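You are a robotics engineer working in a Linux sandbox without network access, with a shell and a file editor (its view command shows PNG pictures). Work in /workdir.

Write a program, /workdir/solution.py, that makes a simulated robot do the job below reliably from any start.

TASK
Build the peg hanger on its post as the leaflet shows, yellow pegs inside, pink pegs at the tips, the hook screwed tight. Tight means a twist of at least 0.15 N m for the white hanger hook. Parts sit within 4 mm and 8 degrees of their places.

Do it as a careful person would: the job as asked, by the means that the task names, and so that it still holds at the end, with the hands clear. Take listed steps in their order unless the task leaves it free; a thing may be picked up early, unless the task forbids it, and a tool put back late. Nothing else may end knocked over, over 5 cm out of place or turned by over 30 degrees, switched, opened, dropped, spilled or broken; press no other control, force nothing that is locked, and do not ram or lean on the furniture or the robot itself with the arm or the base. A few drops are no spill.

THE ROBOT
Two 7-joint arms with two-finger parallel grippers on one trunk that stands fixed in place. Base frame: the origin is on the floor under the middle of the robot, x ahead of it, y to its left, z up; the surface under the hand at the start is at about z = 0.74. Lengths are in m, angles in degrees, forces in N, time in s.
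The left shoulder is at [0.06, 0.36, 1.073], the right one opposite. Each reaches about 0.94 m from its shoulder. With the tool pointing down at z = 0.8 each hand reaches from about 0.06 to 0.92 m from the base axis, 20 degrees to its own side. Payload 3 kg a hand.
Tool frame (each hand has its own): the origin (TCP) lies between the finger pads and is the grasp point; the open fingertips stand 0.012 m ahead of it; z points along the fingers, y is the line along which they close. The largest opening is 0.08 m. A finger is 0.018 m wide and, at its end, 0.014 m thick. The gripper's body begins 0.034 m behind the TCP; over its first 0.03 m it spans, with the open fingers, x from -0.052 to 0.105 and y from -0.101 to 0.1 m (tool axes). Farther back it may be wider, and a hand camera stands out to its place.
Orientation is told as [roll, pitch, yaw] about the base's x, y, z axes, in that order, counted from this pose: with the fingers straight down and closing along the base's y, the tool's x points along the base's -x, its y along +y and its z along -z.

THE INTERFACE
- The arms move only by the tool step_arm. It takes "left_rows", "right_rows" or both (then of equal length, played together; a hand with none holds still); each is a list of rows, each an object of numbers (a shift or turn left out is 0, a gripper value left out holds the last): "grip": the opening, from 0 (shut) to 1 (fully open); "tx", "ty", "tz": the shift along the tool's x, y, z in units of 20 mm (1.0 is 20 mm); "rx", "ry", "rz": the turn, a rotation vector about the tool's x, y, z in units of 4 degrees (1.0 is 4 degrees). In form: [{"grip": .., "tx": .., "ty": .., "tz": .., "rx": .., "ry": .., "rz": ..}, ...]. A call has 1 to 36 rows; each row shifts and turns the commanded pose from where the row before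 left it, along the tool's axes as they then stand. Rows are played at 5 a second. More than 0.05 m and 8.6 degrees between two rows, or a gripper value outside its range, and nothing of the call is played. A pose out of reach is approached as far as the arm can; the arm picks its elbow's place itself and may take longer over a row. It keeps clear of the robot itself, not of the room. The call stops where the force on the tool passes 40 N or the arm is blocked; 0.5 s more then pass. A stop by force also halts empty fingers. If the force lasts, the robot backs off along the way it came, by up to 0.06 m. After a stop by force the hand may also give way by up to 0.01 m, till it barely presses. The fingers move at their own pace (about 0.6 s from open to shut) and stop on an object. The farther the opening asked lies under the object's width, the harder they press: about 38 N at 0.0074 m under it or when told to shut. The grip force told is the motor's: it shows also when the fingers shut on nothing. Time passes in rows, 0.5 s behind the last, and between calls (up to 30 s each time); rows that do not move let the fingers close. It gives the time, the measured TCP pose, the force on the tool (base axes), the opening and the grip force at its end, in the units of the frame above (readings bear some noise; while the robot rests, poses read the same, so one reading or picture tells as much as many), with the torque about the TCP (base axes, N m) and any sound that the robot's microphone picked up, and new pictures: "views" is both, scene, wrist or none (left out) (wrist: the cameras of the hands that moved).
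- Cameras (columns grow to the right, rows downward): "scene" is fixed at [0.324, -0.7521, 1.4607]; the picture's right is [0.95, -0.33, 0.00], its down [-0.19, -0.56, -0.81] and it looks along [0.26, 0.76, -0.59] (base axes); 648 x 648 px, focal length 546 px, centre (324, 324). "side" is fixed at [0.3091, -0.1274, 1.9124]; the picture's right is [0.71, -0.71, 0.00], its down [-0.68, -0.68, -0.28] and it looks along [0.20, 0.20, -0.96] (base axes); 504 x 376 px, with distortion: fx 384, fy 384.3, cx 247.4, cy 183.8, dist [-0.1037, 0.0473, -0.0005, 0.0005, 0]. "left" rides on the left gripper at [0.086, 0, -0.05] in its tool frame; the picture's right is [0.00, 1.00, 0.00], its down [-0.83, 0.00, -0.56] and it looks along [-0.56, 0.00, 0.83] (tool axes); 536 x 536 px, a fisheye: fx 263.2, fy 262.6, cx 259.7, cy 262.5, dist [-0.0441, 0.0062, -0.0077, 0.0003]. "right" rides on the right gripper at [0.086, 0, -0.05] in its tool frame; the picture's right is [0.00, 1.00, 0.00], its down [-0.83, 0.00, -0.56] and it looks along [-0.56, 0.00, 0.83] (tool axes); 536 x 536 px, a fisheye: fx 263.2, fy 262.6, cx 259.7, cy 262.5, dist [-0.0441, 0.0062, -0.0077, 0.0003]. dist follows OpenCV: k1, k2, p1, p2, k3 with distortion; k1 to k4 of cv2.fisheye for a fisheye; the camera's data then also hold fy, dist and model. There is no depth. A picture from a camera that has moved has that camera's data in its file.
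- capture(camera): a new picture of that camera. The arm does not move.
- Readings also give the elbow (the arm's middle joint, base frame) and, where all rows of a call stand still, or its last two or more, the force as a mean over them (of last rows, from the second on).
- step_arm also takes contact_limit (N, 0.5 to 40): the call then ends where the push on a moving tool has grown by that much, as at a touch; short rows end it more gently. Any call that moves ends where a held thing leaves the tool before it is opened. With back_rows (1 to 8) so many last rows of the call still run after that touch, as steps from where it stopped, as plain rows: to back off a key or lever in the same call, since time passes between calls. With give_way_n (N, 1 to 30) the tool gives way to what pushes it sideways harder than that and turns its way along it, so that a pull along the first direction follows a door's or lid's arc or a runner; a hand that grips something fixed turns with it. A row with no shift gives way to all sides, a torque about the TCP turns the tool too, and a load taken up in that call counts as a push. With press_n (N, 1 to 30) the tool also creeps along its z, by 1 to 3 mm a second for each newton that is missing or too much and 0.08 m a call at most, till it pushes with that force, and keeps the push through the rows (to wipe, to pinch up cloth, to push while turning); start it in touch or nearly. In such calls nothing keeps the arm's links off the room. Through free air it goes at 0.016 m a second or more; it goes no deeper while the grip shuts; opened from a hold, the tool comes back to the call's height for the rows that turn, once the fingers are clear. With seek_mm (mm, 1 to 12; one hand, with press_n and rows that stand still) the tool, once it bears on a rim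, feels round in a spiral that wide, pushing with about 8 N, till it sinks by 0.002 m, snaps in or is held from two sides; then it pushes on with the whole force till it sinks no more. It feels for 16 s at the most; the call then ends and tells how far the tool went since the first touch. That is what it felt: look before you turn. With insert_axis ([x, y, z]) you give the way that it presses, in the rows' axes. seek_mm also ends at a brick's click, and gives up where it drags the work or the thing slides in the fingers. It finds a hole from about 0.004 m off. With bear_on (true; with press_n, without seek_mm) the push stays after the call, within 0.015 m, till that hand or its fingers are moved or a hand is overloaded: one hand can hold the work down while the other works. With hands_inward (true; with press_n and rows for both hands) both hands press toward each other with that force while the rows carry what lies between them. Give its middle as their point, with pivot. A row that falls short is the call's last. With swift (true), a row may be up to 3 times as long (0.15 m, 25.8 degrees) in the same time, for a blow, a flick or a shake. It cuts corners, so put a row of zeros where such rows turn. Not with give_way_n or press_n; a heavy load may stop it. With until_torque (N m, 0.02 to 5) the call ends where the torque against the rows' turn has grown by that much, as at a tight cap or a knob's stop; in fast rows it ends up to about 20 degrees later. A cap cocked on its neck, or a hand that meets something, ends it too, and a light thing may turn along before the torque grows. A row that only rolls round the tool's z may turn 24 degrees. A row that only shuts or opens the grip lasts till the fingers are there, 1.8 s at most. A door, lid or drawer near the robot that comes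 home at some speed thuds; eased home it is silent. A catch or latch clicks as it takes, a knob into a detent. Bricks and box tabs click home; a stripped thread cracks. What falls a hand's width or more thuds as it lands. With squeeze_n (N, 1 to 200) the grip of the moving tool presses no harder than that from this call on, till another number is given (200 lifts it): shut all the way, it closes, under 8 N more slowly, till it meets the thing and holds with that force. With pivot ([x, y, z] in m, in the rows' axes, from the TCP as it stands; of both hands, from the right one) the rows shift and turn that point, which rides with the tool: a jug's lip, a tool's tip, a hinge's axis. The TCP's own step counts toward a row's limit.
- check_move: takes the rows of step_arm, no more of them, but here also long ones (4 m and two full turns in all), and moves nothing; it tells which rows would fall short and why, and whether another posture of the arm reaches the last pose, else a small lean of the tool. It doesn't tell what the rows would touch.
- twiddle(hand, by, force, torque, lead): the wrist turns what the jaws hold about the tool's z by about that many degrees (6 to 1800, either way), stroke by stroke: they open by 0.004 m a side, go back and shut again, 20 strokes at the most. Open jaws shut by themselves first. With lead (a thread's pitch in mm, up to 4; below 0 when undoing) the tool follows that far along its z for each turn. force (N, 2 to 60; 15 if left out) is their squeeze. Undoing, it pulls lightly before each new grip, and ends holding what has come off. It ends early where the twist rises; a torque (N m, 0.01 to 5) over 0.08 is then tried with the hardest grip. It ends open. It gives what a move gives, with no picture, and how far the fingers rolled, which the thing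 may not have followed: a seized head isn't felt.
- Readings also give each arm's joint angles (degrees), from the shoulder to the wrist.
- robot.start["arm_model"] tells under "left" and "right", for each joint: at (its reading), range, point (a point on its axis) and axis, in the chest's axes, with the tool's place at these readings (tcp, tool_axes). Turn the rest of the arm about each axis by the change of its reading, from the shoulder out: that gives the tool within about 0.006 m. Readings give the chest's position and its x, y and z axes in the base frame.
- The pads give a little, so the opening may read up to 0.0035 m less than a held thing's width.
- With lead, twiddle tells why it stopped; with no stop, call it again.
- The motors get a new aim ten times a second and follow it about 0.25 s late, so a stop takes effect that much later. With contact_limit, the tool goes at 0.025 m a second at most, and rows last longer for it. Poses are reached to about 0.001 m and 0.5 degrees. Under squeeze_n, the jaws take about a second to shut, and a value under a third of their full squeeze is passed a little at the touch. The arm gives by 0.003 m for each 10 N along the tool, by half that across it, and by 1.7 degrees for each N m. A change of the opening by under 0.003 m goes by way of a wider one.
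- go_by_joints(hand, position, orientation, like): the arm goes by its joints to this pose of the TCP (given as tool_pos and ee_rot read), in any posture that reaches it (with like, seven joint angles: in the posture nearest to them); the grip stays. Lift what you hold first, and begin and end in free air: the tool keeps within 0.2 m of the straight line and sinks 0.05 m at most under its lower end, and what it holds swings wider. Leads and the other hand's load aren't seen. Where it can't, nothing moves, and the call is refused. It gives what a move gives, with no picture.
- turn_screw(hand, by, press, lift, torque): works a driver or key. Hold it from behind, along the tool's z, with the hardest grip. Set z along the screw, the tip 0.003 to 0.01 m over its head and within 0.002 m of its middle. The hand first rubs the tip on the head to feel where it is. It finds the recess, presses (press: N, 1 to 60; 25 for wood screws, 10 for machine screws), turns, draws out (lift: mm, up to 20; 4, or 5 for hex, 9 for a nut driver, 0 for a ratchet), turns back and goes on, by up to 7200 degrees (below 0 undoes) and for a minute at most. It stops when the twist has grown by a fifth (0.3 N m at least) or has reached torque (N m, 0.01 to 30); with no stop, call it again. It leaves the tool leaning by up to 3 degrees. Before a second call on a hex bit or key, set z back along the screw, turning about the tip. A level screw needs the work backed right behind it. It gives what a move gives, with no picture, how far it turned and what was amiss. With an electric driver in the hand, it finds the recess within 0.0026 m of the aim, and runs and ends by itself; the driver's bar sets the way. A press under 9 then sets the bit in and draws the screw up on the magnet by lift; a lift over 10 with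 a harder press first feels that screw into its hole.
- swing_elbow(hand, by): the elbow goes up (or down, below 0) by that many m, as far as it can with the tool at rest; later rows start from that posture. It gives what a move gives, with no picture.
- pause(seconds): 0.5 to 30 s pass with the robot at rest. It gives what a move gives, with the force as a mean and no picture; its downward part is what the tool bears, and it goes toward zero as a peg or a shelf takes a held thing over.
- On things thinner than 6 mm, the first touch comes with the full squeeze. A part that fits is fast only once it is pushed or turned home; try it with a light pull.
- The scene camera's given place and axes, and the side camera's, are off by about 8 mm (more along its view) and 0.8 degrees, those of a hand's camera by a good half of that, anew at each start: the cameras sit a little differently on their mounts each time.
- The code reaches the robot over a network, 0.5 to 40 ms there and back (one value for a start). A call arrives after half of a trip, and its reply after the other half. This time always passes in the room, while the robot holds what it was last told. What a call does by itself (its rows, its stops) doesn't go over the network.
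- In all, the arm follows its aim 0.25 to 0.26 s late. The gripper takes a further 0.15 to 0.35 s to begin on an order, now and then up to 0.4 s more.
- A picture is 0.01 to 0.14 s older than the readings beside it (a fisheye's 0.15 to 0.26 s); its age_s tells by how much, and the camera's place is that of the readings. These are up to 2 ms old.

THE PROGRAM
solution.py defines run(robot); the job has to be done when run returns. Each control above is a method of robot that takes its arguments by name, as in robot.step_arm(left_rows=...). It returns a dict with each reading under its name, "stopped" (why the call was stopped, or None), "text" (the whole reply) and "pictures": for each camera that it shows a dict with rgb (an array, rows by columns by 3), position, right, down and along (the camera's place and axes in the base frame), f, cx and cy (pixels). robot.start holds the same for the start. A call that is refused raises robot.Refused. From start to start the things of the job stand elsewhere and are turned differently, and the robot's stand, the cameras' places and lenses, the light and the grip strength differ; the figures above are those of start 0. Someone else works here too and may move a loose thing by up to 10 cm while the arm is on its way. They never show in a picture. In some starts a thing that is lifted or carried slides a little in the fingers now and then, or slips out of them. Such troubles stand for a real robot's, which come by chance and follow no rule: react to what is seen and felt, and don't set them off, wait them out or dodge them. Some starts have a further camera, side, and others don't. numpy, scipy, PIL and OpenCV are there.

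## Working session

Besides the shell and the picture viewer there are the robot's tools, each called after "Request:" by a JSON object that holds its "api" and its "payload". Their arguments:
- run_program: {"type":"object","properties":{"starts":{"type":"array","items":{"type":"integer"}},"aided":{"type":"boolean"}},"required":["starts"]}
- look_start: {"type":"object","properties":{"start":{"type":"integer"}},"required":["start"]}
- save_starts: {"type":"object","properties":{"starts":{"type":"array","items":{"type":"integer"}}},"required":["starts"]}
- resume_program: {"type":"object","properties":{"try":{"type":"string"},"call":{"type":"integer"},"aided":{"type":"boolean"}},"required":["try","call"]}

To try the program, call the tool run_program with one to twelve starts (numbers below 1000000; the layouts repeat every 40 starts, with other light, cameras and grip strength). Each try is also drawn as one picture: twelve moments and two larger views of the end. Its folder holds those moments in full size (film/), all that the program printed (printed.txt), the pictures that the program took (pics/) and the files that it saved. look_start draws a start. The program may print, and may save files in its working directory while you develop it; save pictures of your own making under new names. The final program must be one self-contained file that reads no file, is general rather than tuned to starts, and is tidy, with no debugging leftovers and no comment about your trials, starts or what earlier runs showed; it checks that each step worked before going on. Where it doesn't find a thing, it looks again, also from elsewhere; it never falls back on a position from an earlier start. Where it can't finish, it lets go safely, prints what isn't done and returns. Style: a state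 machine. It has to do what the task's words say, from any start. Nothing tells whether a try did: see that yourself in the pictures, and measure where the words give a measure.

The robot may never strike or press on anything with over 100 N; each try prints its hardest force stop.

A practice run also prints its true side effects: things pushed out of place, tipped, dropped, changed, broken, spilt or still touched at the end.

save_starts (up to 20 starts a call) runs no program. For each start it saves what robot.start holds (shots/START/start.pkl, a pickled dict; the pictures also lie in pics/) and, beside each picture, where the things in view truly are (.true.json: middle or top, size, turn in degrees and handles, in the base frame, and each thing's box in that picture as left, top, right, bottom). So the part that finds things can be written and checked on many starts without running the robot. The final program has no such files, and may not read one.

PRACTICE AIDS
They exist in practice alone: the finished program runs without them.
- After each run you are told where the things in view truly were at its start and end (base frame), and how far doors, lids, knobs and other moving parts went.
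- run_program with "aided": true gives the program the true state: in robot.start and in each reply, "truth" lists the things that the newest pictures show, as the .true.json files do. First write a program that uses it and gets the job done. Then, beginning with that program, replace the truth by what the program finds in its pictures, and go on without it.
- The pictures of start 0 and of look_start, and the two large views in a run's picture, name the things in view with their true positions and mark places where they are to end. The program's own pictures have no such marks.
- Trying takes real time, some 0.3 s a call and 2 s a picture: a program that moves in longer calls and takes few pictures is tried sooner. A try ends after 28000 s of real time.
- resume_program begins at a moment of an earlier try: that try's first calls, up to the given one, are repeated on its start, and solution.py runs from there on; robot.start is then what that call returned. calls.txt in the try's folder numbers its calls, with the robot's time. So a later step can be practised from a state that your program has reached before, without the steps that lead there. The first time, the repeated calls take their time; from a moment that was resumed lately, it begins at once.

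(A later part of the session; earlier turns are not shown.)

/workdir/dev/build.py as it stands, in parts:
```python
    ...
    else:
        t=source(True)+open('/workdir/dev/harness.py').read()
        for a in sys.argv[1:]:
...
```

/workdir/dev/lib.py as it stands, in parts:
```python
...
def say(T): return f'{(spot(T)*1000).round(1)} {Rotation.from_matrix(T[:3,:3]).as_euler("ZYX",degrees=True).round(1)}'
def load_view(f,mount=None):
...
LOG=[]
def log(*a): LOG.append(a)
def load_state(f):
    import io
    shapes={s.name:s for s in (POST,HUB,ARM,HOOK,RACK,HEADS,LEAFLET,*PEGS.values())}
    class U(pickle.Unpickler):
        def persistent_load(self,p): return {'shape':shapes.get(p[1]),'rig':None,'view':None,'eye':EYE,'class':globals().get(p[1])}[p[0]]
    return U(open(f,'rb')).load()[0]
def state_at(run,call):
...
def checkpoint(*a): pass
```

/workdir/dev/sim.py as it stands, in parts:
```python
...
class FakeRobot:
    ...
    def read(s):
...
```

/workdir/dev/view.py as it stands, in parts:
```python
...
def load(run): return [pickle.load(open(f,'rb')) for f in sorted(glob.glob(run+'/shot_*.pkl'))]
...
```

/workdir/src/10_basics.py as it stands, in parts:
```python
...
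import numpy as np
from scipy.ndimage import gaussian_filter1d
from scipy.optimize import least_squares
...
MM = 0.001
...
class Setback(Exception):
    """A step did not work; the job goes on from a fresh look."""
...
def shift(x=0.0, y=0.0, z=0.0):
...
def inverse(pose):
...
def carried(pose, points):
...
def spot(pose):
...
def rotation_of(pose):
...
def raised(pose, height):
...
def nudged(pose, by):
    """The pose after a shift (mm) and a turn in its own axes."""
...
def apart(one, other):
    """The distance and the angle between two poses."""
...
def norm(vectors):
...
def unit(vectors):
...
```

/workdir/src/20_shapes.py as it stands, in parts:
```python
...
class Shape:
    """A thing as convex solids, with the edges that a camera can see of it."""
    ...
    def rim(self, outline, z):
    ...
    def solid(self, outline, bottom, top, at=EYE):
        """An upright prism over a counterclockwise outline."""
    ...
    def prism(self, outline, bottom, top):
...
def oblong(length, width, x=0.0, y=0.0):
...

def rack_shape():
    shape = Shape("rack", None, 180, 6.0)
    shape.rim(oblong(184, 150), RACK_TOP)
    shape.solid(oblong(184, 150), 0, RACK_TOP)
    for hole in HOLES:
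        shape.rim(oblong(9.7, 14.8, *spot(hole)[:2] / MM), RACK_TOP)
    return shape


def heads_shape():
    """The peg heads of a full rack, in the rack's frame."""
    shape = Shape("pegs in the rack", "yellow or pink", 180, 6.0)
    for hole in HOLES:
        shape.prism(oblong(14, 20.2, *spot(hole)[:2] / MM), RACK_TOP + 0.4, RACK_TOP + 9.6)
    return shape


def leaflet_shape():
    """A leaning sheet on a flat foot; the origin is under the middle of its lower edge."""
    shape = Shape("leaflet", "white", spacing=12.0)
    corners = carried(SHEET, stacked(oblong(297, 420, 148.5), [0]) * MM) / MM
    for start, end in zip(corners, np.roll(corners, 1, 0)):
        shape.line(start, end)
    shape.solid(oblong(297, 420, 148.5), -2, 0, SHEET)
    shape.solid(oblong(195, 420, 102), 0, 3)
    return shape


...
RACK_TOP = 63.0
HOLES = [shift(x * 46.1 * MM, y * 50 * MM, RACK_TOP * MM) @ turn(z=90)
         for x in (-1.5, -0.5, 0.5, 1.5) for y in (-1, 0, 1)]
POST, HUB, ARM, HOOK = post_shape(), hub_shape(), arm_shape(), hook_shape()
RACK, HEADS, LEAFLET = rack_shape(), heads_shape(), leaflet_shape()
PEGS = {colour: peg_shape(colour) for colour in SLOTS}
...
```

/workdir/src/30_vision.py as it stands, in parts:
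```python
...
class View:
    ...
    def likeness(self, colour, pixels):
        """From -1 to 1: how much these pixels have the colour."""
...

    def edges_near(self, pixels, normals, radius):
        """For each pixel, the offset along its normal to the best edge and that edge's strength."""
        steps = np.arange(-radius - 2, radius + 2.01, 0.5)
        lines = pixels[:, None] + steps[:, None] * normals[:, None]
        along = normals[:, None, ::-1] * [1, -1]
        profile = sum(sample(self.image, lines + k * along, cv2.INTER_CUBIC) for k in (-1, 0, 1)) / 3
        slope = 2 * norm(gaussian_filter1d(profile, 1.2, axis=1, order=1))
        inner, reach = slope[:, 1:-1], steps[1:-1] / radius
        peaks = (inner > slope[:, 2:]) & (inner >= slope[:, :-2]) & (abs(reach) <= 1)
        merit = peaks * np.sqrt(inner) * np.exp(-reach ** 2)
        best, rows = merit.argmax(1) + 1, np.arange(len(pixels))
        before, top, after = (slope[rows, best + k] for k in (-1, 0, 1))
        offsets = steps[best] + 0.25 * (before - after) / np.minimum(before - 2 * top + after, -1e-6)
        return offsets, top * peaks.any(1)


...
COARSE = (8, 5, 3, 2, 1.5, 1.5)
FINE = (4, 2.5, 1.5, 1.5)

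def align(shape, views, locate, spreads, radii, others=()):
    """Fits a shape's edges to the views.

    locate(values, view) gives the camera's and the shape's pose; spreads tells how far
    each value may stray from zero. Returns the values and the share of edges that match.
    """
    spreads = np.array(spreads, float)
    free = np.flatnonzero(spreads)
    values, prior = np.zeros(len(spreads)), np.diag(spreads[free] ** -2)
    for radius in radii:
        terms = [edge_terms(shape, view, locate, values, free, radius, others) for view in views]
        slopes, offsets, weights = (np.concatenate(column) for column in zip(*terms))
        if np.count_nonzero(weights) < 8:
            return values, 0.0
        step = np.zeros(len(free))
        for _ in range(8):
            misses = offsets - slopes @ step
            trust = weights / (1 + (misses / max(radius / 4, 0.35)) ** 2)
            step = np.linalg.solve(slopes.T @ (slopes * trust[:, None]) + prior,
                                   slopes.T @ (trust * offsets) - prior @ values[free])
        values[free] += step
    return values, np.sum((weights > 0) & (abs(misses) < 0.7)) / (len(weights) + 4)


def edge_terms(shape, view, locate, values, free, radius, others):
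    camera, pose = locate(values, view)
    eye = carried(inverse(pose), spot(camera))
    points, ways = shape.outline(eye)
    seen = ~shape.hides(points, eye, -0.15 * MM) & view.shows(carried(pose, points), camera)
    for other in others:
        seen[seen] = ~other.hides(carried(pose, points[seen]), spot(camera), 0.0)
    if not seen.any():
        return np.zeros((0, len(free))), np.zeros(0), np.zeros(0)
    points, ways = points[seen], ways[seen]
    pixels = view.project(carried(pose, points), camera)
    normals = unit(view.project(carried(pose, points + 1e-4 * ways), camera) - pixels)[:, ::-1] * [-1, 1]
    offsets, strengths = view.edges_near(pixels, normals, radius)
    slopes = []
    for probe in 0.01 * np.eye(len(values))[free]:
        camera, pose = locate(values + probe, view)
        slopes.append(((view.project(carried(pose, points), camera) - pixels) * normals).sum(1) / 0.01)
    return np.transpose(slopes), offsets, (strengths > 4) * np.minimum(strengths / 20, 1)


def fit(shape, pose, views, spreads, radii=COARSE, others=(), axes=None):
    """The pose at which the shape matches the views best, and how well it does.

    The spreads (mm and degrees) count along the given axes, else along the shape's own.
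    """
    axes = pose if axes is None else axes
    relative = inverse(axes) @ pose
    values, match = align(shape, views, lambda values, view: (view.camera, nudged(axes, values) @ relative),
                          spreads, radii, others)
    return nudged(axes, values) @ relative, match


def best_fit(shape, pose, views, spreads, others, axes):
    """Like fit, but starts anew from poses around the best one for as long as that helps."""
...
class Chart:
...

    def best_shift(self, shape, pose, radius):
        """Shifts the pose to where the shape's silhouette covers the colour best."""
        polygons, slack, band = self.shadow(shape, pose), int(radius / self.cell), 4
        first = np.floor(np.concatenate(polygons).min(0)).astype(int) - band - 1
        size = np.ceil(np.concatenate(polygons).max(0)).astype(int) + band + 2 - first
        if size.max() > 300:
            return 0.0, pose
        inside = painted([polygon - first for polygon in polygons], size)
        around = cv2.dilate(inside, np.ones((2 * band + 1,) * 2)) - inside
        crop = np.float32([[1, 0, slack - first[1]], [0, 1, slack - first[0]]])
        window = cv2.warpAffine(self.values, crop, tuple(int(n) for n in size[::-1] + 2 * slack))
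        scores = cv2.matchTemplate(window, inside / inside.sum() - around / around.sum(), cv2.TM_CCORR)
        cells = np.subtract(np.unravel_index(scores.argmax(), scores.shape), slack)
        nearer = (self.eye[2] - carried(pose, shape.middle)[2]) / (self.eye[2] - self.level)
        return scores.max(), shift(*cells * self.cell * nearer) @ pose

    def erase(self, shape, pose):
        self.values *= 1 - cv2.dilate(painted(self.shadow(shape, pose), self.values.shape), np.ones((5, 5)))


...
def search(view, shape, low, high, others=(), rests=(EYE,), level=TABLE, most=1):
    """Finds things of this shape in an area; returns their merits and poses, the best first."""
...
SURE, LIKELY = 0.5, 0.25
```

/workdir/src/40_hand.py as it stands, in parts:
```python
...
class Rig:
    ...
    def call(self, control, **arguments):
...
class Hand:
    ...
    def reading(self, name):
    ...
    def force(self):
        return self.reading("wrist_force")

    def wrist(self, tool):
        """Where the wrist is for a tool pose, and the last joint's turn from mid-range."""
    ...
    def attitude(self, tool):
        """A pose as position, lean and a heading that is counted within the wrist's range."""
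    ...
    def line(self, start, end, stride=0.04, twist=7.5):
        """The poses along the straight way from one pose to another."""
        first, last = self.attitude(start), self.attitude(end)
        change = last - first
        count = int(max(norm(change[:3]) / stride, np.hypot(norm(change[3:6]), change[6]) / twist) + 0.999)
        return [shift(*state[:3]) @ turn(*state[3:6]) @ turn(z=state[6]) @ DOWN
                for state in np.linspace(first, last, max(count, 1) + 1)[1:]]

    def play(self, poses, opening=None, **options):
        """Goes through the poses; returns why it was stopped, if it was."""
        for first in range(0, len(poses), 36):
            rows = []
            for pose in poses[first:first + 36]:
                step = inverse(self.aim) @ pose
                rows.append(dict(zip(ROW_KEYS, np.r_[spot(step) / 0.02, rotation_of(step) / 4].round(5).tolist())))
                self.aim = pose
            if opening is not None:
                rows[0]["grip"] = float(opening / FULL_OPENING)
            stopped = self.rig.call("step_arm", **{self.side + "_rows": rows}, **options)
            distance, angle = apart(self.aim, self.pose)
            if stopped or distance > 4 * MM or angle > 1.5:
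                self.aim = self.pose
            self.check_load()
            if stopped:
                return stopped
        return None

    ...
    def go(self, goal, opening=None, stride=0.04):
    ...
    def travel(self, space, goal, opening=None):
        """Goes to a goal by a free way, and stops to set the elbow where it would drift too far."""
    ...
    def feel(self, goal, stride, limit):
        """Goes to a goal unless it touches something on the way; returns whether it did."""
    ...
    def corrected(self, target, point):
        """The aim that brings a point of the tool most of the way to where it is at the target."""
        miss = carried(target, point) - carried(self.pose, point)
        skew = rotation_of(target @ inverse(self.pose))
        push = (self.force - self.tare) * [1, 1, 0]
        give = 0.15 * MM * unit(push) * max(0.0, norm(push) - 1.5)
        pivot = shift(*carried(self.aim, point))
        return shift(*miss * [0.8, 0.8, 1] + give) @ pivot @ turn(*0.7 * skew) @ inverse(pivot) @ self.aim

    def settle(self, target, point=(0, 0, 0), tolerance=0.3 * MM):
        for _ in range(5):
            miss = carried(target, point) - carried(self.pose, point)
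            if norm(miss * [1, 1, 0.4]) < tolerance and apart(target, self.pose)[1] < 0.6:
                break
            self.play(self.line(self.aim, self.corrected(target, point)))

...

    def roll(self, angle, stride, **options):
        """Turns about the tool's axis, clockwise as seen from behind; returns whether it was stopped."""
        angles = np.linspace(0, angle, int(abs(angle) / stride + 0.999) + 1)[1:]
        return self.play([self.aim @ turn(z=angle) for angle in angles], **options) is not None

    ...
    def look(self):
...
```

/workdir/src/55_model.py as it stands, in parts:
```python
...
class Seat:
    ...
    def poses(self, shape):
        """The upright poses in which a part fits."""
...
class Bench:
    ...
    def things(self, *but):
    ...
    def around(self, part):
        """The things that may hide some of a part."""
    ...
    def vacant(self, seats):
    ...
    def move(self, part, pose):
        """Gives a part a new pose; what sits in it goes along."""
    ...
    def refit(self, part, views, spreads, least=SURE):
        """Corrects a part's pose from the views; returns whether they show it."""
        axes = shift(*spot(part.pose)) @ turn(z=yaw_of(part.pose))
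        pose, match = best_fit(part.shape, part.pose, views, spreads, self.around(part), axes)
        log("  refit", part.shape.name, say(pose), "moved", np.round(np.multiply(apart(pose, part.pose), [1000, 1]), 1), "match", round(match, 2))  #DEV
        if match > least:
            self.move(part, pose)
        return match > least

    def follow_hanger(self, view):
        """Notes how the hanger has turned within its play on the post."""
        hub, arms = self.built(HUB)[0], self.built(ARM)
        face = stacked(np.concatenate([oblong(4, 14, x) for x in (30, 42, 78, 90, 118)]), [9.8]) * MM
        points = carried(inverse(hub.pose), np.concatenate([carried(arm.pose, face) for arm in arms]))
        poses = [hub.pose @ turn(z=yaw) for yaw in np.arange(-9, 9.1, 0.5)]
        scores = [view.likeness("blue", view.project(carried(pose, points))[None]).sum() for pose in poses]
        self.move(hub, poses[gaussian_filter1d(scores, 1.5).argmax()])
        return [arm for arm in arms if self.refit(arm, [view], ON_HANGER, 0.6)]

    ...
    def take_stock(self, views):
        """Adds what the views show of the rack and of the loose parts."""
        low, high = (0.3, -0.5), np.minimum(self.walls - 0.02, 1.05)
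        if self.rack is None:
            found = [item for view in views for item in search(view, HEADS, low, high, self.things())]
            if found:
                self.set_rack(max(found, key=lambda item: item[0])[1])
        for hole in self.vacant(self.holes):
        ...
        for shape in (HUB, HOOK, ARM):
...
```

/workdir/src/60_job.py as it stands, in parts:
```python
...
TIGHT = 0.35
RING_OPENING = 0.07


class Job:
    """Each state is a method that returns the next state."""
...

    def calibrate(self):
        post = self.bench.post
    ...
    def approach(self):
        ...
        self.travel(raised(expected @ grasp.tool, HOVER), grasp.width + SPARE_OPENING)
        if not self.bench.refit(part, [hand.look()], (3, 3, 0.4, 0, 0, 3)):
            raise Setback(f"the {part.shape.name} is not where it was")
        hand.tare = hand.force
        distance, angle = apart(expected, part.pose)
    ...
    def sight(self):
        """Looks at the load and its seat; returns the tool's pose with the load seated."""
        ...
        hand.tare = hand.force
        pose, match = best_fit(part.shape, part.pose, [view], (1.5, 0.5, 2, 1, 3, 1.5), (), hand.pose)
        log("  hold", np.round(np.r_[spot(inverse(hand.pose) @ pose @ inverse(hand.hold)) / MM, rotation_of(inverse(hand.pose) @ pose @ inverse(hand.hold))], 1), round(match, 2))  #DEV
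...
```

View /workdir/dev/a.png

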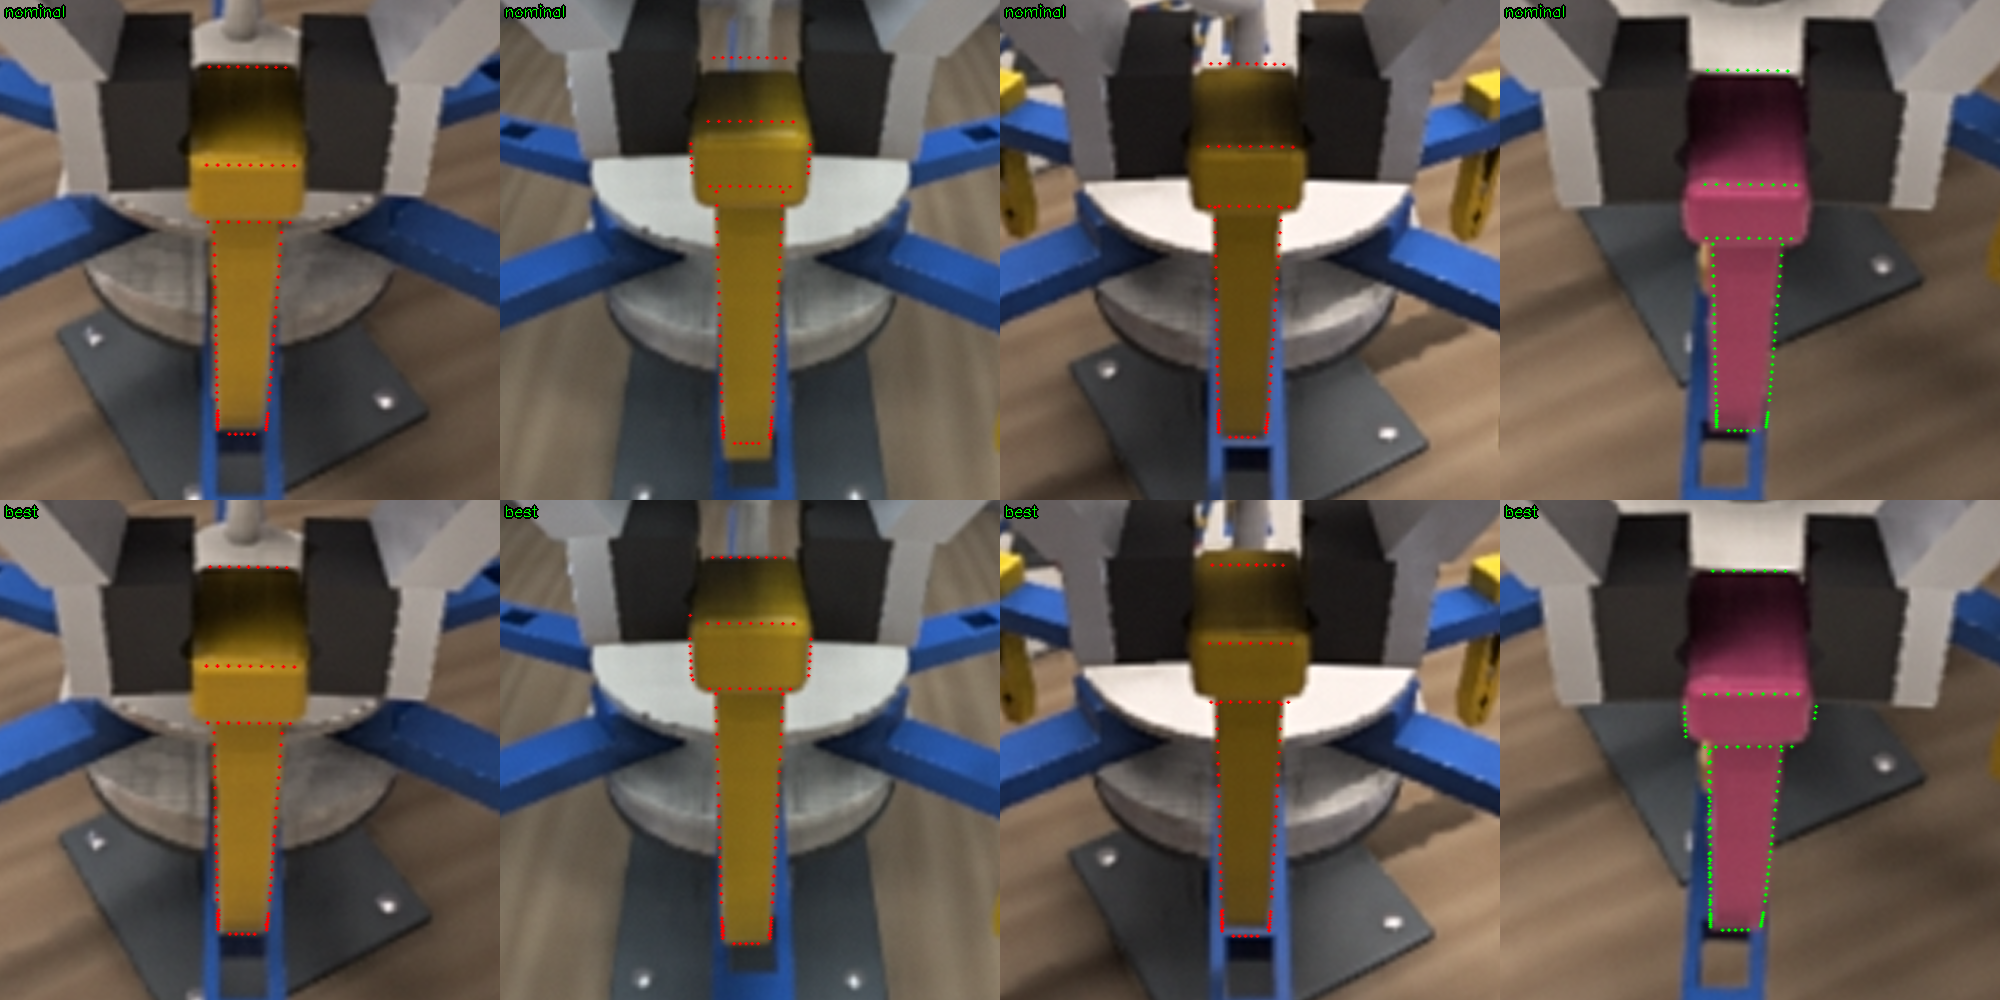

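```bash
cd /workdir; python - <<'E'
p='src/30_vision.py';t=open(p).read()
t=t.replace('''    def edges_near(self, pixels, normals, radius):
        """For each pixel, the offset along its normal to the best edge and that edge's strength."""''','''    def edges_near(self, pixels, normals, radius, colour):
        """For each pixel, the offset along its normal to the best edge and that edge's strength.

        An edge of a brightly coloured thing must have that colour on one side.
        """''')
t=t.replace('''(abs(reach) <= 1)
''','''(abs(reach) <= 1)
        if colour not in (None, "white", "grey"):
            peaks &= maximum_filter1d(self.likeness(colour, lines), 9, axis=1)[:, 1:-1] > -0.5
''')
t=t.replace("view.edges_near(pixels, normals, radius)","view.edges_near(pixels, normals, radius, shape.colour)")
t=t.replace('''def align(shape, views, locate, spreads, radii, others=()):''','''def align(shape, views, locate, spreads, radii, others=(), start=0.0):''')
t=t.replace("values, prior = np.zeros(len(spreads)), np.diag","values, prior = np.zeros(len(spreads)) + start, np.diag")
a=t.index('def fit(');b=t.index('def calibrate(')
t=t[:a]+'''def fit(shape, pose, views, spreads, radii=COARSE, others=(), axes=None, rounds=0):
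    """The pose at which the shape matches the views best, and how well it does.

    The spreads (mm and degrees) count along the given axes, else along the shape's own.
    In each further round the fit starts anew from poses around the best one so far.
    """
    axes = pose if axes is None else axes
    relative, spreads = inverse(axes) @ pose, np.array(spreads, float)

    def attempt(start):
        values, match = align(shape, views, lambda values, view: (view.camera, nudged(axes, values) @ relative),
                              spreads, radii, others, start)
        return match - 0.012 * np.sum((values / (spreads + 1e-9)) ** 2), match, values

    best, steps = attempt(0.0), np.diag(1.3 * spreads)[spreads >= 1.5]
    for _ in range(rounds):
        rival = max((attempt(best[2] + step) for step in np.r_[steps, -steps, np.zeros((1, 6))]), key=first)
        if rival[0] < best[0] + 0.02:
            break
        best = rival
    return nudged(axes, best[2]) @ relative, best[1]


'''+t[b:]
t=t.replace("key=lambda item: item[0])","key=first)")
open(p,'w').write(t)
p='src/10_basics.py';t=open(p).read()
t=t.replace("import gaussian_filter1d","import gaussian_filter1d, maximum_filter1d")
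t+='''

def first(item):
    return item[0]
'''
open(p,'w').write(t)
for p in ('src/55_model.py','src/60_job.py'):
    t=open(p).read()
    t=t.replace("key=lambda item: item[0])","key=first)")
    t=t.replace("best_fit(part.shape, part.pose, views, spreads, self.around(part), axes)","fit(part.shape, part.pose, views, spreads, COARSE, self.around(part), axes, 3)")
    t=t.replace("best_fit(part.shape, part.pose, [view], (1.5, 0.5, 2, 1, 3, 1.5), (), hand.pose)","fit(part.shape, part.pose, [view], IN_HAND, COARSE, (), hand.pose, 4)")
    t=t.replace("RING_OPENING = 0.07\n","RING_OPENING = 0.07\nIN_HAND = (0.7, 0.4, 2.5, 0.7, 2, 1.5)\n")
    open(p,'w').write(t)
p='src/40_hand.py';t=open(p).read()
t=t.replace("first, last = self.attitude(start), self.attitude(end)\n        change = last - first","states = self.attitude(start), self.attitude(end)\n        change = states[1] - states[0]").replace("np.linspace(first, last, max","np.linspace(*states, max")
t=t.replace("for first in range(0, len(poses), 36):","for done in range(0, len(poses), 36):").replace("poses[first:first + 36]","poses[done:done + 36]")
open(p,'w').write(t)
p='src/30_vision.py';t=open(p).read()
a=t.index('    def best_shift');b=t.index('    def erase')
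t=t[:a]+t[a:b].replace('first','corner')+t[b:]
open(p,'w').write(t)
E
grep -n "first" src/*.py | grep -v '"""' | cut -c1-150
cat > dev/t1.py <<'E'
from lib import *
import re
def events(r,pat):
    for l in open(r+'/log.txt'):
        m=re.match(r'\[ *[\d.]+ c(\d+) v(\d+)\] +'+pat,l)
        if m: yield int(m[1]),int(m[2]),l
for r in ('014_start0','014_start1','016_start1','018_start1'):
  r='/workdir/runs/'+r
  for c,n,l in events(r,'hold'):
    try: j=state_at(r,c-1)
    except ValueError: continue
    v=load_view(r+f'/view_{n:03d}.pkl');h=j.hand;S=h.load.shape;P0=v.tool@h.hold
    def d(P): d=inverse(v.tool)@P@inverse(h.hold);return np.r_[spot(d)*1e3,rotation_of(d)].round(1)
    t=time.time();P,m=fit(S,P0,[v],IN_HAND,COARSE,(),v.tool,4);print(n,h.side[0],S.name,d(P),round(m,2),'was',l.split('hold')[1].strip(),round(time.time()-t,2))
r='/workdir/runs/018_start1'
for c,n,l in events(r,'refit (yellow|pink)'):
    j=state_at(r,c-1);p=j.move.part
    if not j.hand.load:
        v=load_view(r+f'/view_{n:03d}.pkl');LOG.clear();j.bench.refit(p,[v],(3,3,.4,0,0,3));print(n,*LOG[0][1:],'was',l.split('peg')[1][:45])
E
cd dev; python t1.py
```

```text
src/10_basics.py:102:def first(item):
src/30_vision.py:169:        rival = max((attempt(best[2] + step) for step in np.r_[steps, -steps, np.zeros((1, 6))]), key=first)
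src/30_vision.py:298:            best = max(best, (merit, pose), key=first)
src/55_model.py:129:                self.set_rack(max(found, key=first)[1])
src/60_job.py:46:        self.bench.set_post(max(found, key=first)[1])
16 r hub [0.9 0.1 3.9 0.5 0.1 2. ] 0.72 was [-0.8  0.6  1.9  1.8  3.2  1.8] 0.46 0.63
16 l hub [ 0.3  0.3 -0.7  0.1  0.1  0.2] 0.75 was [ 0.3  0.3 -0.7  0.2  0.1  0.1] 0.73 0.33
19 l arm [-0.6  0.3  0.3 -0.1 -0.  -0.5] 0.86 was [-0.8  0.3  0.5 -0.2  0.  -0.6] 0.86 0.22
22 l arm [-0.7  0.1  0.6  0.3  0.6 -0.1] 0.82 was [-1.4  0.1  1.   0.5  0.6  0.3] 0.89 0.16
25 l arm [-1.   0.2 -0.4 -0.2 -0.7  0.3] 0.72 was [-1.1  0.2 -0.4 -0.4 -0.8  0.2] 0.76 0.16
26 l arm [-0.   0.   0.1 -0.1 -0.1 -0.1] 0.75 was [-0.  -0.   0.1 -0.2 -0.1 -0.1] 0.78 0.18
29 l arm [ 0.1  0.3  0.   0.  -0.5 -0. ] 0.85 was [ 0.1  0.3  0.   0.1 -0.5 -0. ] 0.86 0.16
32 l arm [ 0.7  0.3 -0.4  0.   0.  -0.3] 0.85 was [ 0.7  0.3 -0.4 -0.   0.  -0.3] 0.85 0.14
35 l arm [ 0.   0.2 -0.6 -0.2 -0.2  0.2] 0.78 was [ 0.   0.2 -0.6 -0.3 -0.2  0.2] 0.8 0.15
36 l arm [-0.  -0.  -0.  -0.2 -0.  -0.1] 0.74 was [-0.   0.  -0.  -0.3 -0.  -0.1] 0.74 0.18
37 l arm [ 0.   0.1  0.  -0.1 -0.  -0.1] 0.76 was [ 0.   0.1  0.  -0.2 -0.  -0.1] 0.76 0.23
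38 l arm [-0.  -0.   0.  -0.1  0.  -0. ] 0.76 was [-0.   0.  -0.  -0.2 -0.  -0.1] 0.79 0.23
1 l arm [ 0.   0.2 -0.6 -0.2 -0.3  0.2] 0.78 was [ 0.   0.2 -0.6 -0.4 -0.3  0.2] 0.79 0.22
4 l arm [-0.5  0.2  0.2  0.2 -0.3  0.1] 0.84 was [-1.3  0.3  0.9  0.5 -0.2  0.5] 0.91 0.23
7 l arm [-0.5  0.3 -1.   0.1  0.5 -0.1] 0.87 was [-0.6  0.3 -0.9  0.1  0.5 -0.1] 0.89 0.17
10 l arm [-0.4  0.3  0.   0.1 -0.   0.1] 0.87 was [-0.6  0.3  0.1  0.1 -0.1  0.1] 0.88 0.18
13 r hook [-0.8  0.3  0.  -0.1  0.3  0.2] 0.63 was [-0.9  0.3  0.1 -0.2  0.5  0.1] 0.63 0.22
11 l yellow peg [ 0.1  0.2 -0.5 -0.1 -0.5  0.3] 0.86 was [ 0.1  0.3 -0.5 -0.1 -0.5  0.2] 0.9 0.15
14 r yellow peg [ 0.4 -0.   1.5 -0.1  1.9 -0.4] 0.75 was [ 2.4  0.   0.8 -0.   0.5 -0.3] 0.8 0.16
17 l yellow peg [ 0.1  0.3  0.8  0.  -0.5  0.3] 0.87 was [ 0.2  0.3  0.8  0.1 -0.6  0.2] 0.88 0.13
20 l yellow peg [-0.4  0.1 -1.3  0.4 -0.4  0.5] 0.84 was [-0.2  0.2 -1.5  0.5  1.   0.5] 0.84 0.13
23 l yellow peg [-0.3  0.2  0.1  0.  -0.5  0.2] 0.73 was [-2.3  0.2  1.1  0.1  0.6  0.3] 0.88 0.26
26 l yellow peg [-0.   0.1  0.8  0.2 -0.3  0.4] 0.78 was [-3.5  0.2  4.7  0.3  2.  -0. ] 0.86 0.13
29 l pink peg [ 0.5  0.2  0.4 -0.7 -0.5 -1. ] 0.8 was [ 3.1  0.3 -0.8 -0.5 -1.7 -1.6] 0.86 0.32
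30 l pink peg [-0.1  0.1 -1.1  0.5  1.3  0.6] 0.36 was [0.9 0.2 4.6 0.9 6.9 0.4] 0.63 0.17
31 l pink peg [ 0.1 -0.   2.2 -0.1  0.9 -0. ] 0.41 was [ 0.6 -0.   1.8 -0.1  0.8  0. ] 0.47 0.17
10 hook [709.9 150.2 855. ] [-98.7  -0.5  -0.3] moved [0. 0.] match 0.0 was  [638.5 -57.6 802.8] [-103.5    0.     0. ] m
13 yellow peg [791.8 100.5 847.2] [150.1  -2.    0.2] moved [1.6 0.5] match 0.55 was  [505.2 -21.4 802.7] [-105.5    0.     0. ] m
16 yellow peg [710.4  53.1 846.9] [-89.4  -0.5   0.3] moved [0. 0.] match 0.0 was  [581.4 -94.4 803. ] [-102.5    0.     0. ] m
19 yellow peg [792.6 197.4 847. ] [-150.    -2.5   -0. ] moved [0. 0.] match 0.0 was  [ 569.2 -142.5  802.9] [-103.5    0.     0. 
22 yellow peg [627.4 101.7 847.3] [30.6 -0.6  0.1] moved [0. 0.] match 0.0 was  [ 524.4 -131.4  802.9] [-104.4    0.     0. 
25 yellow peg [710.4 246.5 846.1] [-87.    0.    0.1] moved [0. 0.] match 0.0 was  [ 479.9 -120.2  802.9] [-104.    0.    0.] m
28 yellow peg [627.  197.8 845.7] [-29.   -3.    0.2] moved [0. 0.] match 0.0 was  [594.1 -46.5 802.8] [-103.4    0.     0. ] m
```

```bash
cd /workdir; python - <<'E'
p='src/20_shapes.py';t=open(p).read()
a=t.index('def rack_shape');b=t.index('def leaflet_shape')
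t=t[:a]+'''def rack_shape():
    shape = Shape("rack", None, 180, 6.0)
    shape.solid(oblong(184, 150), 0, RACK_TOP)
    return shape


@functools.cache
def rack_top_shape(filled):
    """The rack's top, with peg heads in the holes that are filled."""
    shape = Shape("rack's top", "yellow or pink", 180 if all(filled) else 360, 6.0)
    shape.rim(oblong(184, 150), RACK_TOP)
    for hole, full in zip(HOLES, filled):
        if full:
            shape.prism(oblong(14, 20.2, *spot(hole)[:2] / MM), RACK_TOP + 0.4, RACK_TOP + 9.6)
        else:
            shape.rim(oblong(9.7, 14.8, *spot(hole)[:2] / MM), RACK_TOP)
    return shape


'''+t[b:]
t=t.replace("RACK, HEADS, LEAFLET = rack_shape(), heads_shape(), leaflet_shape()","RACK, LEAFLET = rack_shape(), leaflet_shape()")
open(p,'w').write(t)
p='src/30_vision.py';t=open(p).read()
t=t.replace('''if colour not in (None, "white", "grey"):''','''if colour in ("blue", "yellow", "pink"):''')
open(p,'w').write(t)
p='src/55_model.py';t=open(p).read()
t=t.replace("search(view, HEADS, low, high, self.things())","search(view, rack_top_shape((True,) * 12), low, high, self.things())")
t=t.replace('''    def follow_hanger(self''','''    def rack_top(self):
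        return rack_top_shape(tuple(not self.vacant([hole]) for hole in self.holes))

    def refit_rack(self, view):
        others = [thing for thing in self.around(self.rack) if thing.seat not in self.holes]
        pose, match = fit(self.rack_top(), self.rack.pose, [view], (3, 3, 0.3, 0, 0, 2), COARSE, others, rounds=3)
        log("  rack", say(pose), "moved", np.round(np.multiply(apart(pose, self.rack.pose), [1000, 1]), 1), "match", round(match, 2))  #DEV
        if match > SURE:
            self.move(self.rack, pose)
        return match > SURE

    def follow_hanger(self''')
open(p,'w').write(t)

p='src/40_hand.py';t=open(p).read()
t=t.replace('''        push = (self.force - self.tare) * [1, 1, 0]
        give = 0.15 * MM * unit(push) * max(0.0, norm(push) - 1.5)
''','').replace("miss * [0.8, 0.8, 1] + give)","miss * [0.8, 0.8, 1])")
a=t.index('    def settle(');b=t.index('    def roll(')
t=t[:a]+'''    def settle(self, target, point=(0, 0, 0), tolerance=0.35 * MM):
        for _ in range(4):
            miss = carried(target, point) - carried(self.pose, point)
            if norm(miss * [1, 1, 0.3]) < tolerance and apart(target, self.pose)[1] < 0.6:
                break
            self.play(self.line(self.aim, self.corrected(target, point)))

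    def slide(self, target, point, heights, limit):
        """Goes to each of these heights (mm) over a target, which gives way to a push from the side.

        Returns whether something stopped it.
        """
        for height in heights:
            miss, push = carried(self.pose, point) - carried(target, point), (self.force - self.tare) * [1, 1, 0]
            if norm(push) > 2:
                target = shift(*unit(push) * (unit(push) @ miss + 0.15 * MM * norm(push))) @ target
            stride = MM if abs(miss[2] / MM - height) < 8.5 else 3 * MM
            touched = self.feel(self.corrected(raised(target, height * MM), point), stride, limit)
            log("    slide", round(height, 1), ((carried(self.pose, point) - carried(target, point)) / MM).round(1), (self.force - self.tare).round(1), touched)  #DEV
            if touched or abs(self.force[2] - self.tare[2]) > limit + 1:
                return True
        return False

'''+t[b:]
open(p,'w').write(t)
p='src/60_job.py';t=open(p).read()
t=t.replace('''        if not self.bench.refit(part, [hand.look()], (3, 3, 0.4, 0, 0, 3)):
            raise Setback(f"the {part.shape.name} is not where it was")
''','''        view, racked = hand.look(), part.seat in self.bench.holes
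        if racked and not self.bench.refit_rack(view):
            raise Setback("the rack is not where it was")
        if not self.bench.refit(part, [view], (0.6, 0.6, 0.3, 0, 0, 1.4) if racked else (3, 3, 0.4, 0, 0, 3)):
            raise Setback(f"the {part.shape.name} is not where it was")
''')
open(p,'w').write(t)
for p in ('dev/harness.py','dev/lib.py'):
    t=open(p).read();t=t.replace("RACK, HEADS, LEAFLET","RACK, LEAFLET").replace("RACK,HEADS,LEAFLET","RACK,LEAFLET");open(p,'w').write(t)
E
cat > dev/x_a.py <<'E'

def insert(self):
    _, hand, part, _, seat, _ = self.move
    pink=[s for s in self.bench.seats[PEGS['pink']] if s.parent is seat.parent][0]
    def mean(n=1.5):
        self.rig.call('pause',seconds=n);return hand.reading('mean force')
    for s,off in ((pink,2.5),(pink,-1.6),(pink,0),(seat,2.5),(seat,0)):
        self.move=self.move._replace(seat=s,goal=min(s.poses(part.shape),key=lambda p:apart(p,self.move.goal)[1]))
        hand.go(raised(self.move.goal@inverse(hand.hold),s.depth+.018))
        T=self.sight();foot=carried(hand.hold,part.shape.foot);e=s.depth/MM
        T=shift(*s.pose[:3,1]*off*MM)@T
        hand.slide(T,foot,[e+8],4);hand.settle(raised(T,(e+2.5)*MM),foot)
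        m0=mean();log('off',off,'tare',m0,mean(.5),mean(.5))
        r=hand.slide(T,foot,[e-5],3);log('  in',r,(mean()-m0).round(2))
        v=hand.look();checkpoint(self,self.insert)
        log('  arm',say(s.parent.pose),*[ (say(P),round(m,2)) for P,m in [fit(ARM,s.parent.pose,[v],sp,FINE,self.bench.around(s.parent)) for sp in ((.2,.5,.2,.1,.1,.5),(1,1,2,1,3,1))]])
        if off==0: hand.slide(T,foot,[e-15,e-25,e-35,e-45,3],3);hand.slide(T,foot,[10,20,30,40,50,60],3)
        hand.go(raised(T,s.depth+.018),stride=.004)
Job.insert=insert
E
python dev/build.py dev runs/016_start1/state_0324_choose.pkl dev/x_a.py
```

```text
1673 lines
```

Request:
{"api": "resume_program", "payload": {"try": "016_start1", "call": 324}}

```text
start 1: the program crashed; ended at 543 s after 98 calls; force stops 0; side effects: hanger yellow5 is still touched; picture: runs/019_start1/film.png
truly, at the start (base frame, m): white hanger hub middle [0.573, 0.123, 0.765], turned -154.0 degrees; blue hanger arm middle [0.851, 0.208, 0.75], turned -88.0 degrees; yellow hanger peg middle [0.505, -0.023, 0.778], turned -104.0 degrees; pink hanger peg middle [0.492, -0.072, 0.778], turned -104.0 degrees; blue hanger arm middle [0.558, 0.412, 0.75], turned 42.0 degrees; yellow hanger peg middle [0.524, -0.132, 0.778], turned -104.0 degrees; pink hanger peg middle [0.549, -0.035, 0.778], turned -104.0 degrees; blue hanger arm middle [0.69, 0.237, 0.75], turned 3.0 degrees; yellow hanger peg middle [0.48, -0.12, 0.778], turned -104.0 degrees; pink hanger peg middle [0.537, -0.083, 0.778], turned -104.0 degrees; blue hanger arm middle [0.479, 0.277, 0.75], turned 118.0 degrees; yellow hanger peg middle [0.581, -0.095, 0.778], turned -104.0 degrees; pink hanger peg middle [0.594, -0.046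, 0.778], turned -104.0 degrees; blue hanger arm middle [0.754, 0.405, 0.75], turned -64.0 degrees; yellow hanger peg middle [0.569, -0.143, 0.778], turned -104.0 degrees; pink hanger peg middle [0.614, -0.155, 0.778], turned -104.0 degrees
truly, at the end (base frame, m): white hanger hub middle [0.71, 0.15, 0.843], turned -150.0 degrees; blue hanger arm middle [0.63, 0.195, 0.846], turned 151.0 degrees; yellow hanger peg middle [0.505, -0.023, 0.778], turned -104.0 degrees; pink hanger peg middle [0.492, -0.072, 0.778], turned -104.0 degrees; blue hanger arm middle [0.79, 0.105, 0.846], turned -29.0 degrees; yellow hanger peg middle [0.524, -0.132, 0.778], turned -104.0 degrees; pink hanger peg middle [0.549, -0.035, 0.778], turned -104.0 degrees; blue hanger arm middle [0.789, 0.196, 0.846], turned 31.0 degrees; yellow hanger peg middle [0.48, -0.12, 0.778], turned -104.0 degrees; pink hanger peg middle [0.537, -0.083, 0.778], turned -104.0 degrees; blue hanger arm middle [0.709, 0.241, 0.846], turned 91.0 degrees; yellow hanger peg middle [0.581, -0.095, 0.778], turned -104.0 degrees; pink hanger peg middle [0.594, -0.046, 0.778], turned -104.0 degrees; blue hanger arm middle [0.631, 0.103, 0.846], turned -149.0 degrees; yellow hanger peg middle [0.569, -0.143, 0.778], turned -104.0 degrees; pink hanger peg middle [0.614, -0.155, 0.778], turned -104.0 degrees
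Traceback (most recent call last):
  File "solution.py", line 1654, in run
    job,name=resumed(robot); job.run(getattr(job,name))
                             ~~~~~~~^^^^^^^^^^^^^^^^^^^
  File "solution.py", line 1386, in run
    state = state()
  File "solution.py", line 1672, in insert
    hand.go(raised(T,s.depth+.018),stride=.004)
    ~~~~~~~^^^^^^^^^^^^^^^^^^^^^^^^^^^^^^^^^^^^
  File "solution.py", line 818, in go
    self.fly(self.line(self.aim, goal, stride), opening)
    ~~~~~~~~^^^^^^^^^^^^^^^^^^^^^^^^^^^^^^^^^^^^^^^^^^^^
  File "solution.py", line 815, in fly
    raise Setback(f"the {self.side} hand did not arrive ({stopped})")
<run_path>.Setback: the left hand did not arrive (None)
```

```bash
cd /workdir; grep -v "STATE\|STOPPED" runs/019_start1/log.txt | cut -c1-230 | tail -26
```

```text
[ 503.0 c389 v7]     torque [0.   0.02 0.4 ]
[ 504.9 c392 v8]   refit arm [740.5 129.7 835.9] [-32.9   0.8  -0.2] moved [0.9 1.1] match 0.87
[ 504.9 c392 v8]   refit arm [677.6 133.  836. ] [-151.8    0.8   -0.4] moved [1.2 1.5] match 0.8
[ 504.9 c392 v8]   refit arm [679.5 169.7 836.4] [148.6   1.   -0.2] moved [0.3 1.6] match 0.81
[ 504.9 c392 v8]   refit arm [712.2 185.5 836.4] [87.8  1.5  0.4] moved [0.7 0.6] match 0.62
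[ 504.9 c392 v8]   refit arm [708.5 114.1 834.8] [-93.    2.   -0.1] moved [0.2 0.3] match 0.63
[ 504.9 c392 v8]   refit arm [742.2 166.  836.4] [27.1  1.7  0.2] moved [0.9 0.6] match 0.65
[ 504.9 c392 v8]   twist [-3.  -2.  -1.8 -2.6 -2.9 -3. ]
[ 507.5 c395 v9]   refit arm [741.3 130.9 835.9] [-30.3   0.4  -0.2] moved [0.1 0.4] match 0.93
[ 507.5 c395 v9]   refit arm [678.4 131.5 836.2] [-149.6    0.3   -0.4] moved [0.1 0.6] match 0.94
[ 507.5 c395 v9]   refit arm [679.1 168.1 836.4] [150.8   0.7  -0.2] moved [0.5 0.4] match 0.84
[ 507.5 c395 v9]   refit arm [710.6 185.3 836.3] [90.1  1.3  0.4] moved [0.3 0.2] match 0.67
[ 507.5 c395 v9]   refit arm [710.1 114.  834.8] [-90.5   2.   -0.1] moved [0. 0.] match 0.59
[ 507.5 c395 v9]   refit arm [741.2 167.2 836.6] [29.8  1.   0.1] moved [0.4 0.8] match 0.81
[ 507.5 c395 v9]   twist [-0.5  0.3  0.5 -0.2 -0.4]
[ 510.7 c397 v9] move left yellow peg [638.7 -58.6 803. ] [-104.5    0.     0. ] -> [793.2 100.6 845.3] [149.7   0.    0. ] cost 2.1 grasp [ 0.   0.  14.1] [180.  -5. 180.]
[ 514.5 c400 v10]   rack [559.2 -88.8 740. ] [165.5   0.    0. ] moved [0.9 0.1] match 0.82
[ 514.5 c400 v10]   refit yellow peg [638.5 -57.8 802.9] [-104.    0.    0.] moved [0.3 0.5] match 0.78
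[ 519.3 c404 v10]   grip 0.013 [ 0.8 -0.8 -0.2]
[ 529.0 c409 v11]   hold [0.5 0.1 0.2 0.  0.4 0. ] 0.76
[ 529.0 c409 v11]   refit arm [740.8 131.5 836. ] [-30.    0.2  -0.2] moved [0.7 0.4] match 0.79
[ 530.0 c410 v11]     slide 66.5 [-3.5 -3.8 76.9] [-1.4  0.3 -0.1] False
[ 537.1 c417 v11] off 2.5 tare [ 0.09  0.09 -0.24] [ 0.1   0.17 -0.04] [-0.19 -0.07 -0.15]
[ 539.4 c418 v11]     slide 53.5 [-2.3  0.2 54.1] [-0.9 -0.1 -0.1] False
[ 541.4 c419 v11]   in False [-0.12 -0.04  0.09]
[ 542.4 c421 v12]   arm [740.8 131.5 836. ] [-30.    0.2  -0.2] ('[740.8 131.9 836.1] [-29.2   0.2  -0.2]', np.float64(0.77)) ('[740.3 132.1 837.3] [-29.2   0.9  -0.2]', np.float64(0.89))
```

```bash
cd /workdir; python - <<'E'
p='src/40_hand.py';t=open(p).read()
t=t.replace('''        return self.reading("wrist_force")
''','''        """The force on the tool; a steady mean if the hand has just rested."""
        return self.reading("mean force" if f"{self.side}_mean force" in self.rig.readings else "wrist_force")
''')
t=t.replace('''            if stopped or distance > 4 * MM or angle > 1.5:
''','''            if not stopped and (distance > 4 * MM or angle > 1.5): log("  SHORT", round(distance / MM, 1), round(angle, 1), [l[:150] for l in self.rig.readings["text"].split("\\n") if not l.startswith(("left_", "right_", "chest", "time"))])  #DEV
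            if stopped or distance > 4 * MM or angle > 1.5:
''')
open(p,'w').write(t)
p='dev/x_a.py';t=open(p).read()
t=t.replace("    pink=[s","    seat=min(self.bench.seats[part.shape],key=lambda s:s.pose[0,3]+.1*s.pose[1,3]);first_=1\n    pink=[s")
t=t.replace("        hand.go(raised(self.move.goal@inverse(hand.hold),s.depth+.018))","        if first_: self.move=self.move._replace(goal=min(s.poses(part.shape),key=lambda p:abs(hand.wrist(p@inverse(hand.hold))[1])));first_=0\n        self.travel(raised(self.move.goal@inverse(hand.hold),s.depth+.018))")
t=t.replace("Job.insert=insert","""    hand.go(raised(hand.aim,.06));a=hand.aim
    far=shift(.35)@a
    hand.play(hand.line(a,far));log('far',say(hand.pose),say(far))
    hand.play(hand.line(hand.aim,a));log('back',say(hand.pose),say(a))
Job.insert=insert""")
open(p,'w').write(t)
E
ls runs/019_start1/state_04*; python dev/build.py dev runs/016_start1/state_0324_choose.pkl dev/x_a.py
```

```text
runs/019_start1/state_0400_grasp.pkl
runs/019_start1/state_0405_carry.pkl
runs/019_start1/state_0406_insert.pkl
runs/019_start1/state_0421_insert.pkl
1681 lines
```

Request:
{"api": "resume_program", "payload": {"try": "016_start1", "call": 324}}

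```text
start 1: the program ran to its end; ended at 642 s after 183 calls; force stops 0; side effects: hanger yellow5 is still touched; picture: runs/020_start1/film.png
truly, at the start (base frame, m): white hanger hub middle [0.573, 0.123, 0.765], turned -154.0 degrees; blue hanger arm middle [0.851, 0.208, 0.75], turned -88.0 degrees; yellow hanger peg middle [0.505, -0.023, 0.778], turned -104.0 degrees; pink hanger peg middle [0.492, -0.072, 0.778], turned -104.0 degrees; blue hanger arm middle [0.558, 0.412, 0.75], turned 42.0 degrees; yellow hanger peg middle [0.524, -0.132, 0.778], turned -104.0 degrees; pink hanger peg middle [0.549, -0.035, 0.778], turned -104.0 degrees; blue hanger arm middle [0.69, 0.237, 0.75], turned 3.0 degrees; yellow hanger peg middle [0.48, -0.12, 0.778], turned -104.0 degrees; pink hanger peg middle [0.537, -0.083, 0.778], turned -104.0 degrees; blue hanger arm middle [0.479, 0.277, 0.75], turned 118.0 degrees; yellow hanger peg middle [0.581, -0.095, 0.778], turned -104.0 degrees; pink hanger peg middle [0.594, -0.046, 0.778], turned -104.0 degrees; blue hanger arm middle [0.754, 0.405, 0.75], turned -64.0 degrees; yellow hanger peg middle [0.569, -0.143, 0.778], turned -104.0 degrees; pink hanger peg middle [0.614, -0.155, 0.778], turned -104.0 degrees
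truly, at the end (base frame, m): white hanger hub middle [0.71, 0.15, 0.843], turned -150.0 degrees; blue hanger arm middle [0.631, 0.196, 0.846], turned 151.0 degrees; yellow hanger peg middle [0.505, -0.024, 0.778], turned -105.0 degrees; pink hanger peg middle [0.492, -0.072, 0.778], turned -105.0 degrees; blue hanger arm middle [0.789, 0.104, 0.846], turned -30.0 degrees; yellow hanger peg middle [0.524, -0.132, 0.778], turned -105.0 degrees; pink hanger peg middle [0.55, -0.035, 0.778], turned -105.0 degrees; blue hanger arm middle [0.789, 0.196, 0.846], turned 30.0 degrees; yellow hanger peg middle [0.48, -0.121, 0.778], turned -105.0 degrees; pink hanger peg middle [0.537, -0.084, 0.778], turned -105.0 degrees; blue hanger arm middle [0.71, 0.242, 0.846], turned 90.0 degrees; yellow hanger peg middle [0.581, -0.095, 0.778], turned -105.0 degrees; pink hanger peg middle [0.594, -0.047, 0.778], turned -104.0 degrees; blue hanger arm middle [0.631, 0.104, 0.846], turned -149.0 degrees; yellow hanger peg middle [0.569, -0.144, 0.778], turned -105.0 degrees; pink hanger peg middle [0.613, -0.155, 0.778], turned -105.0 degrees
```

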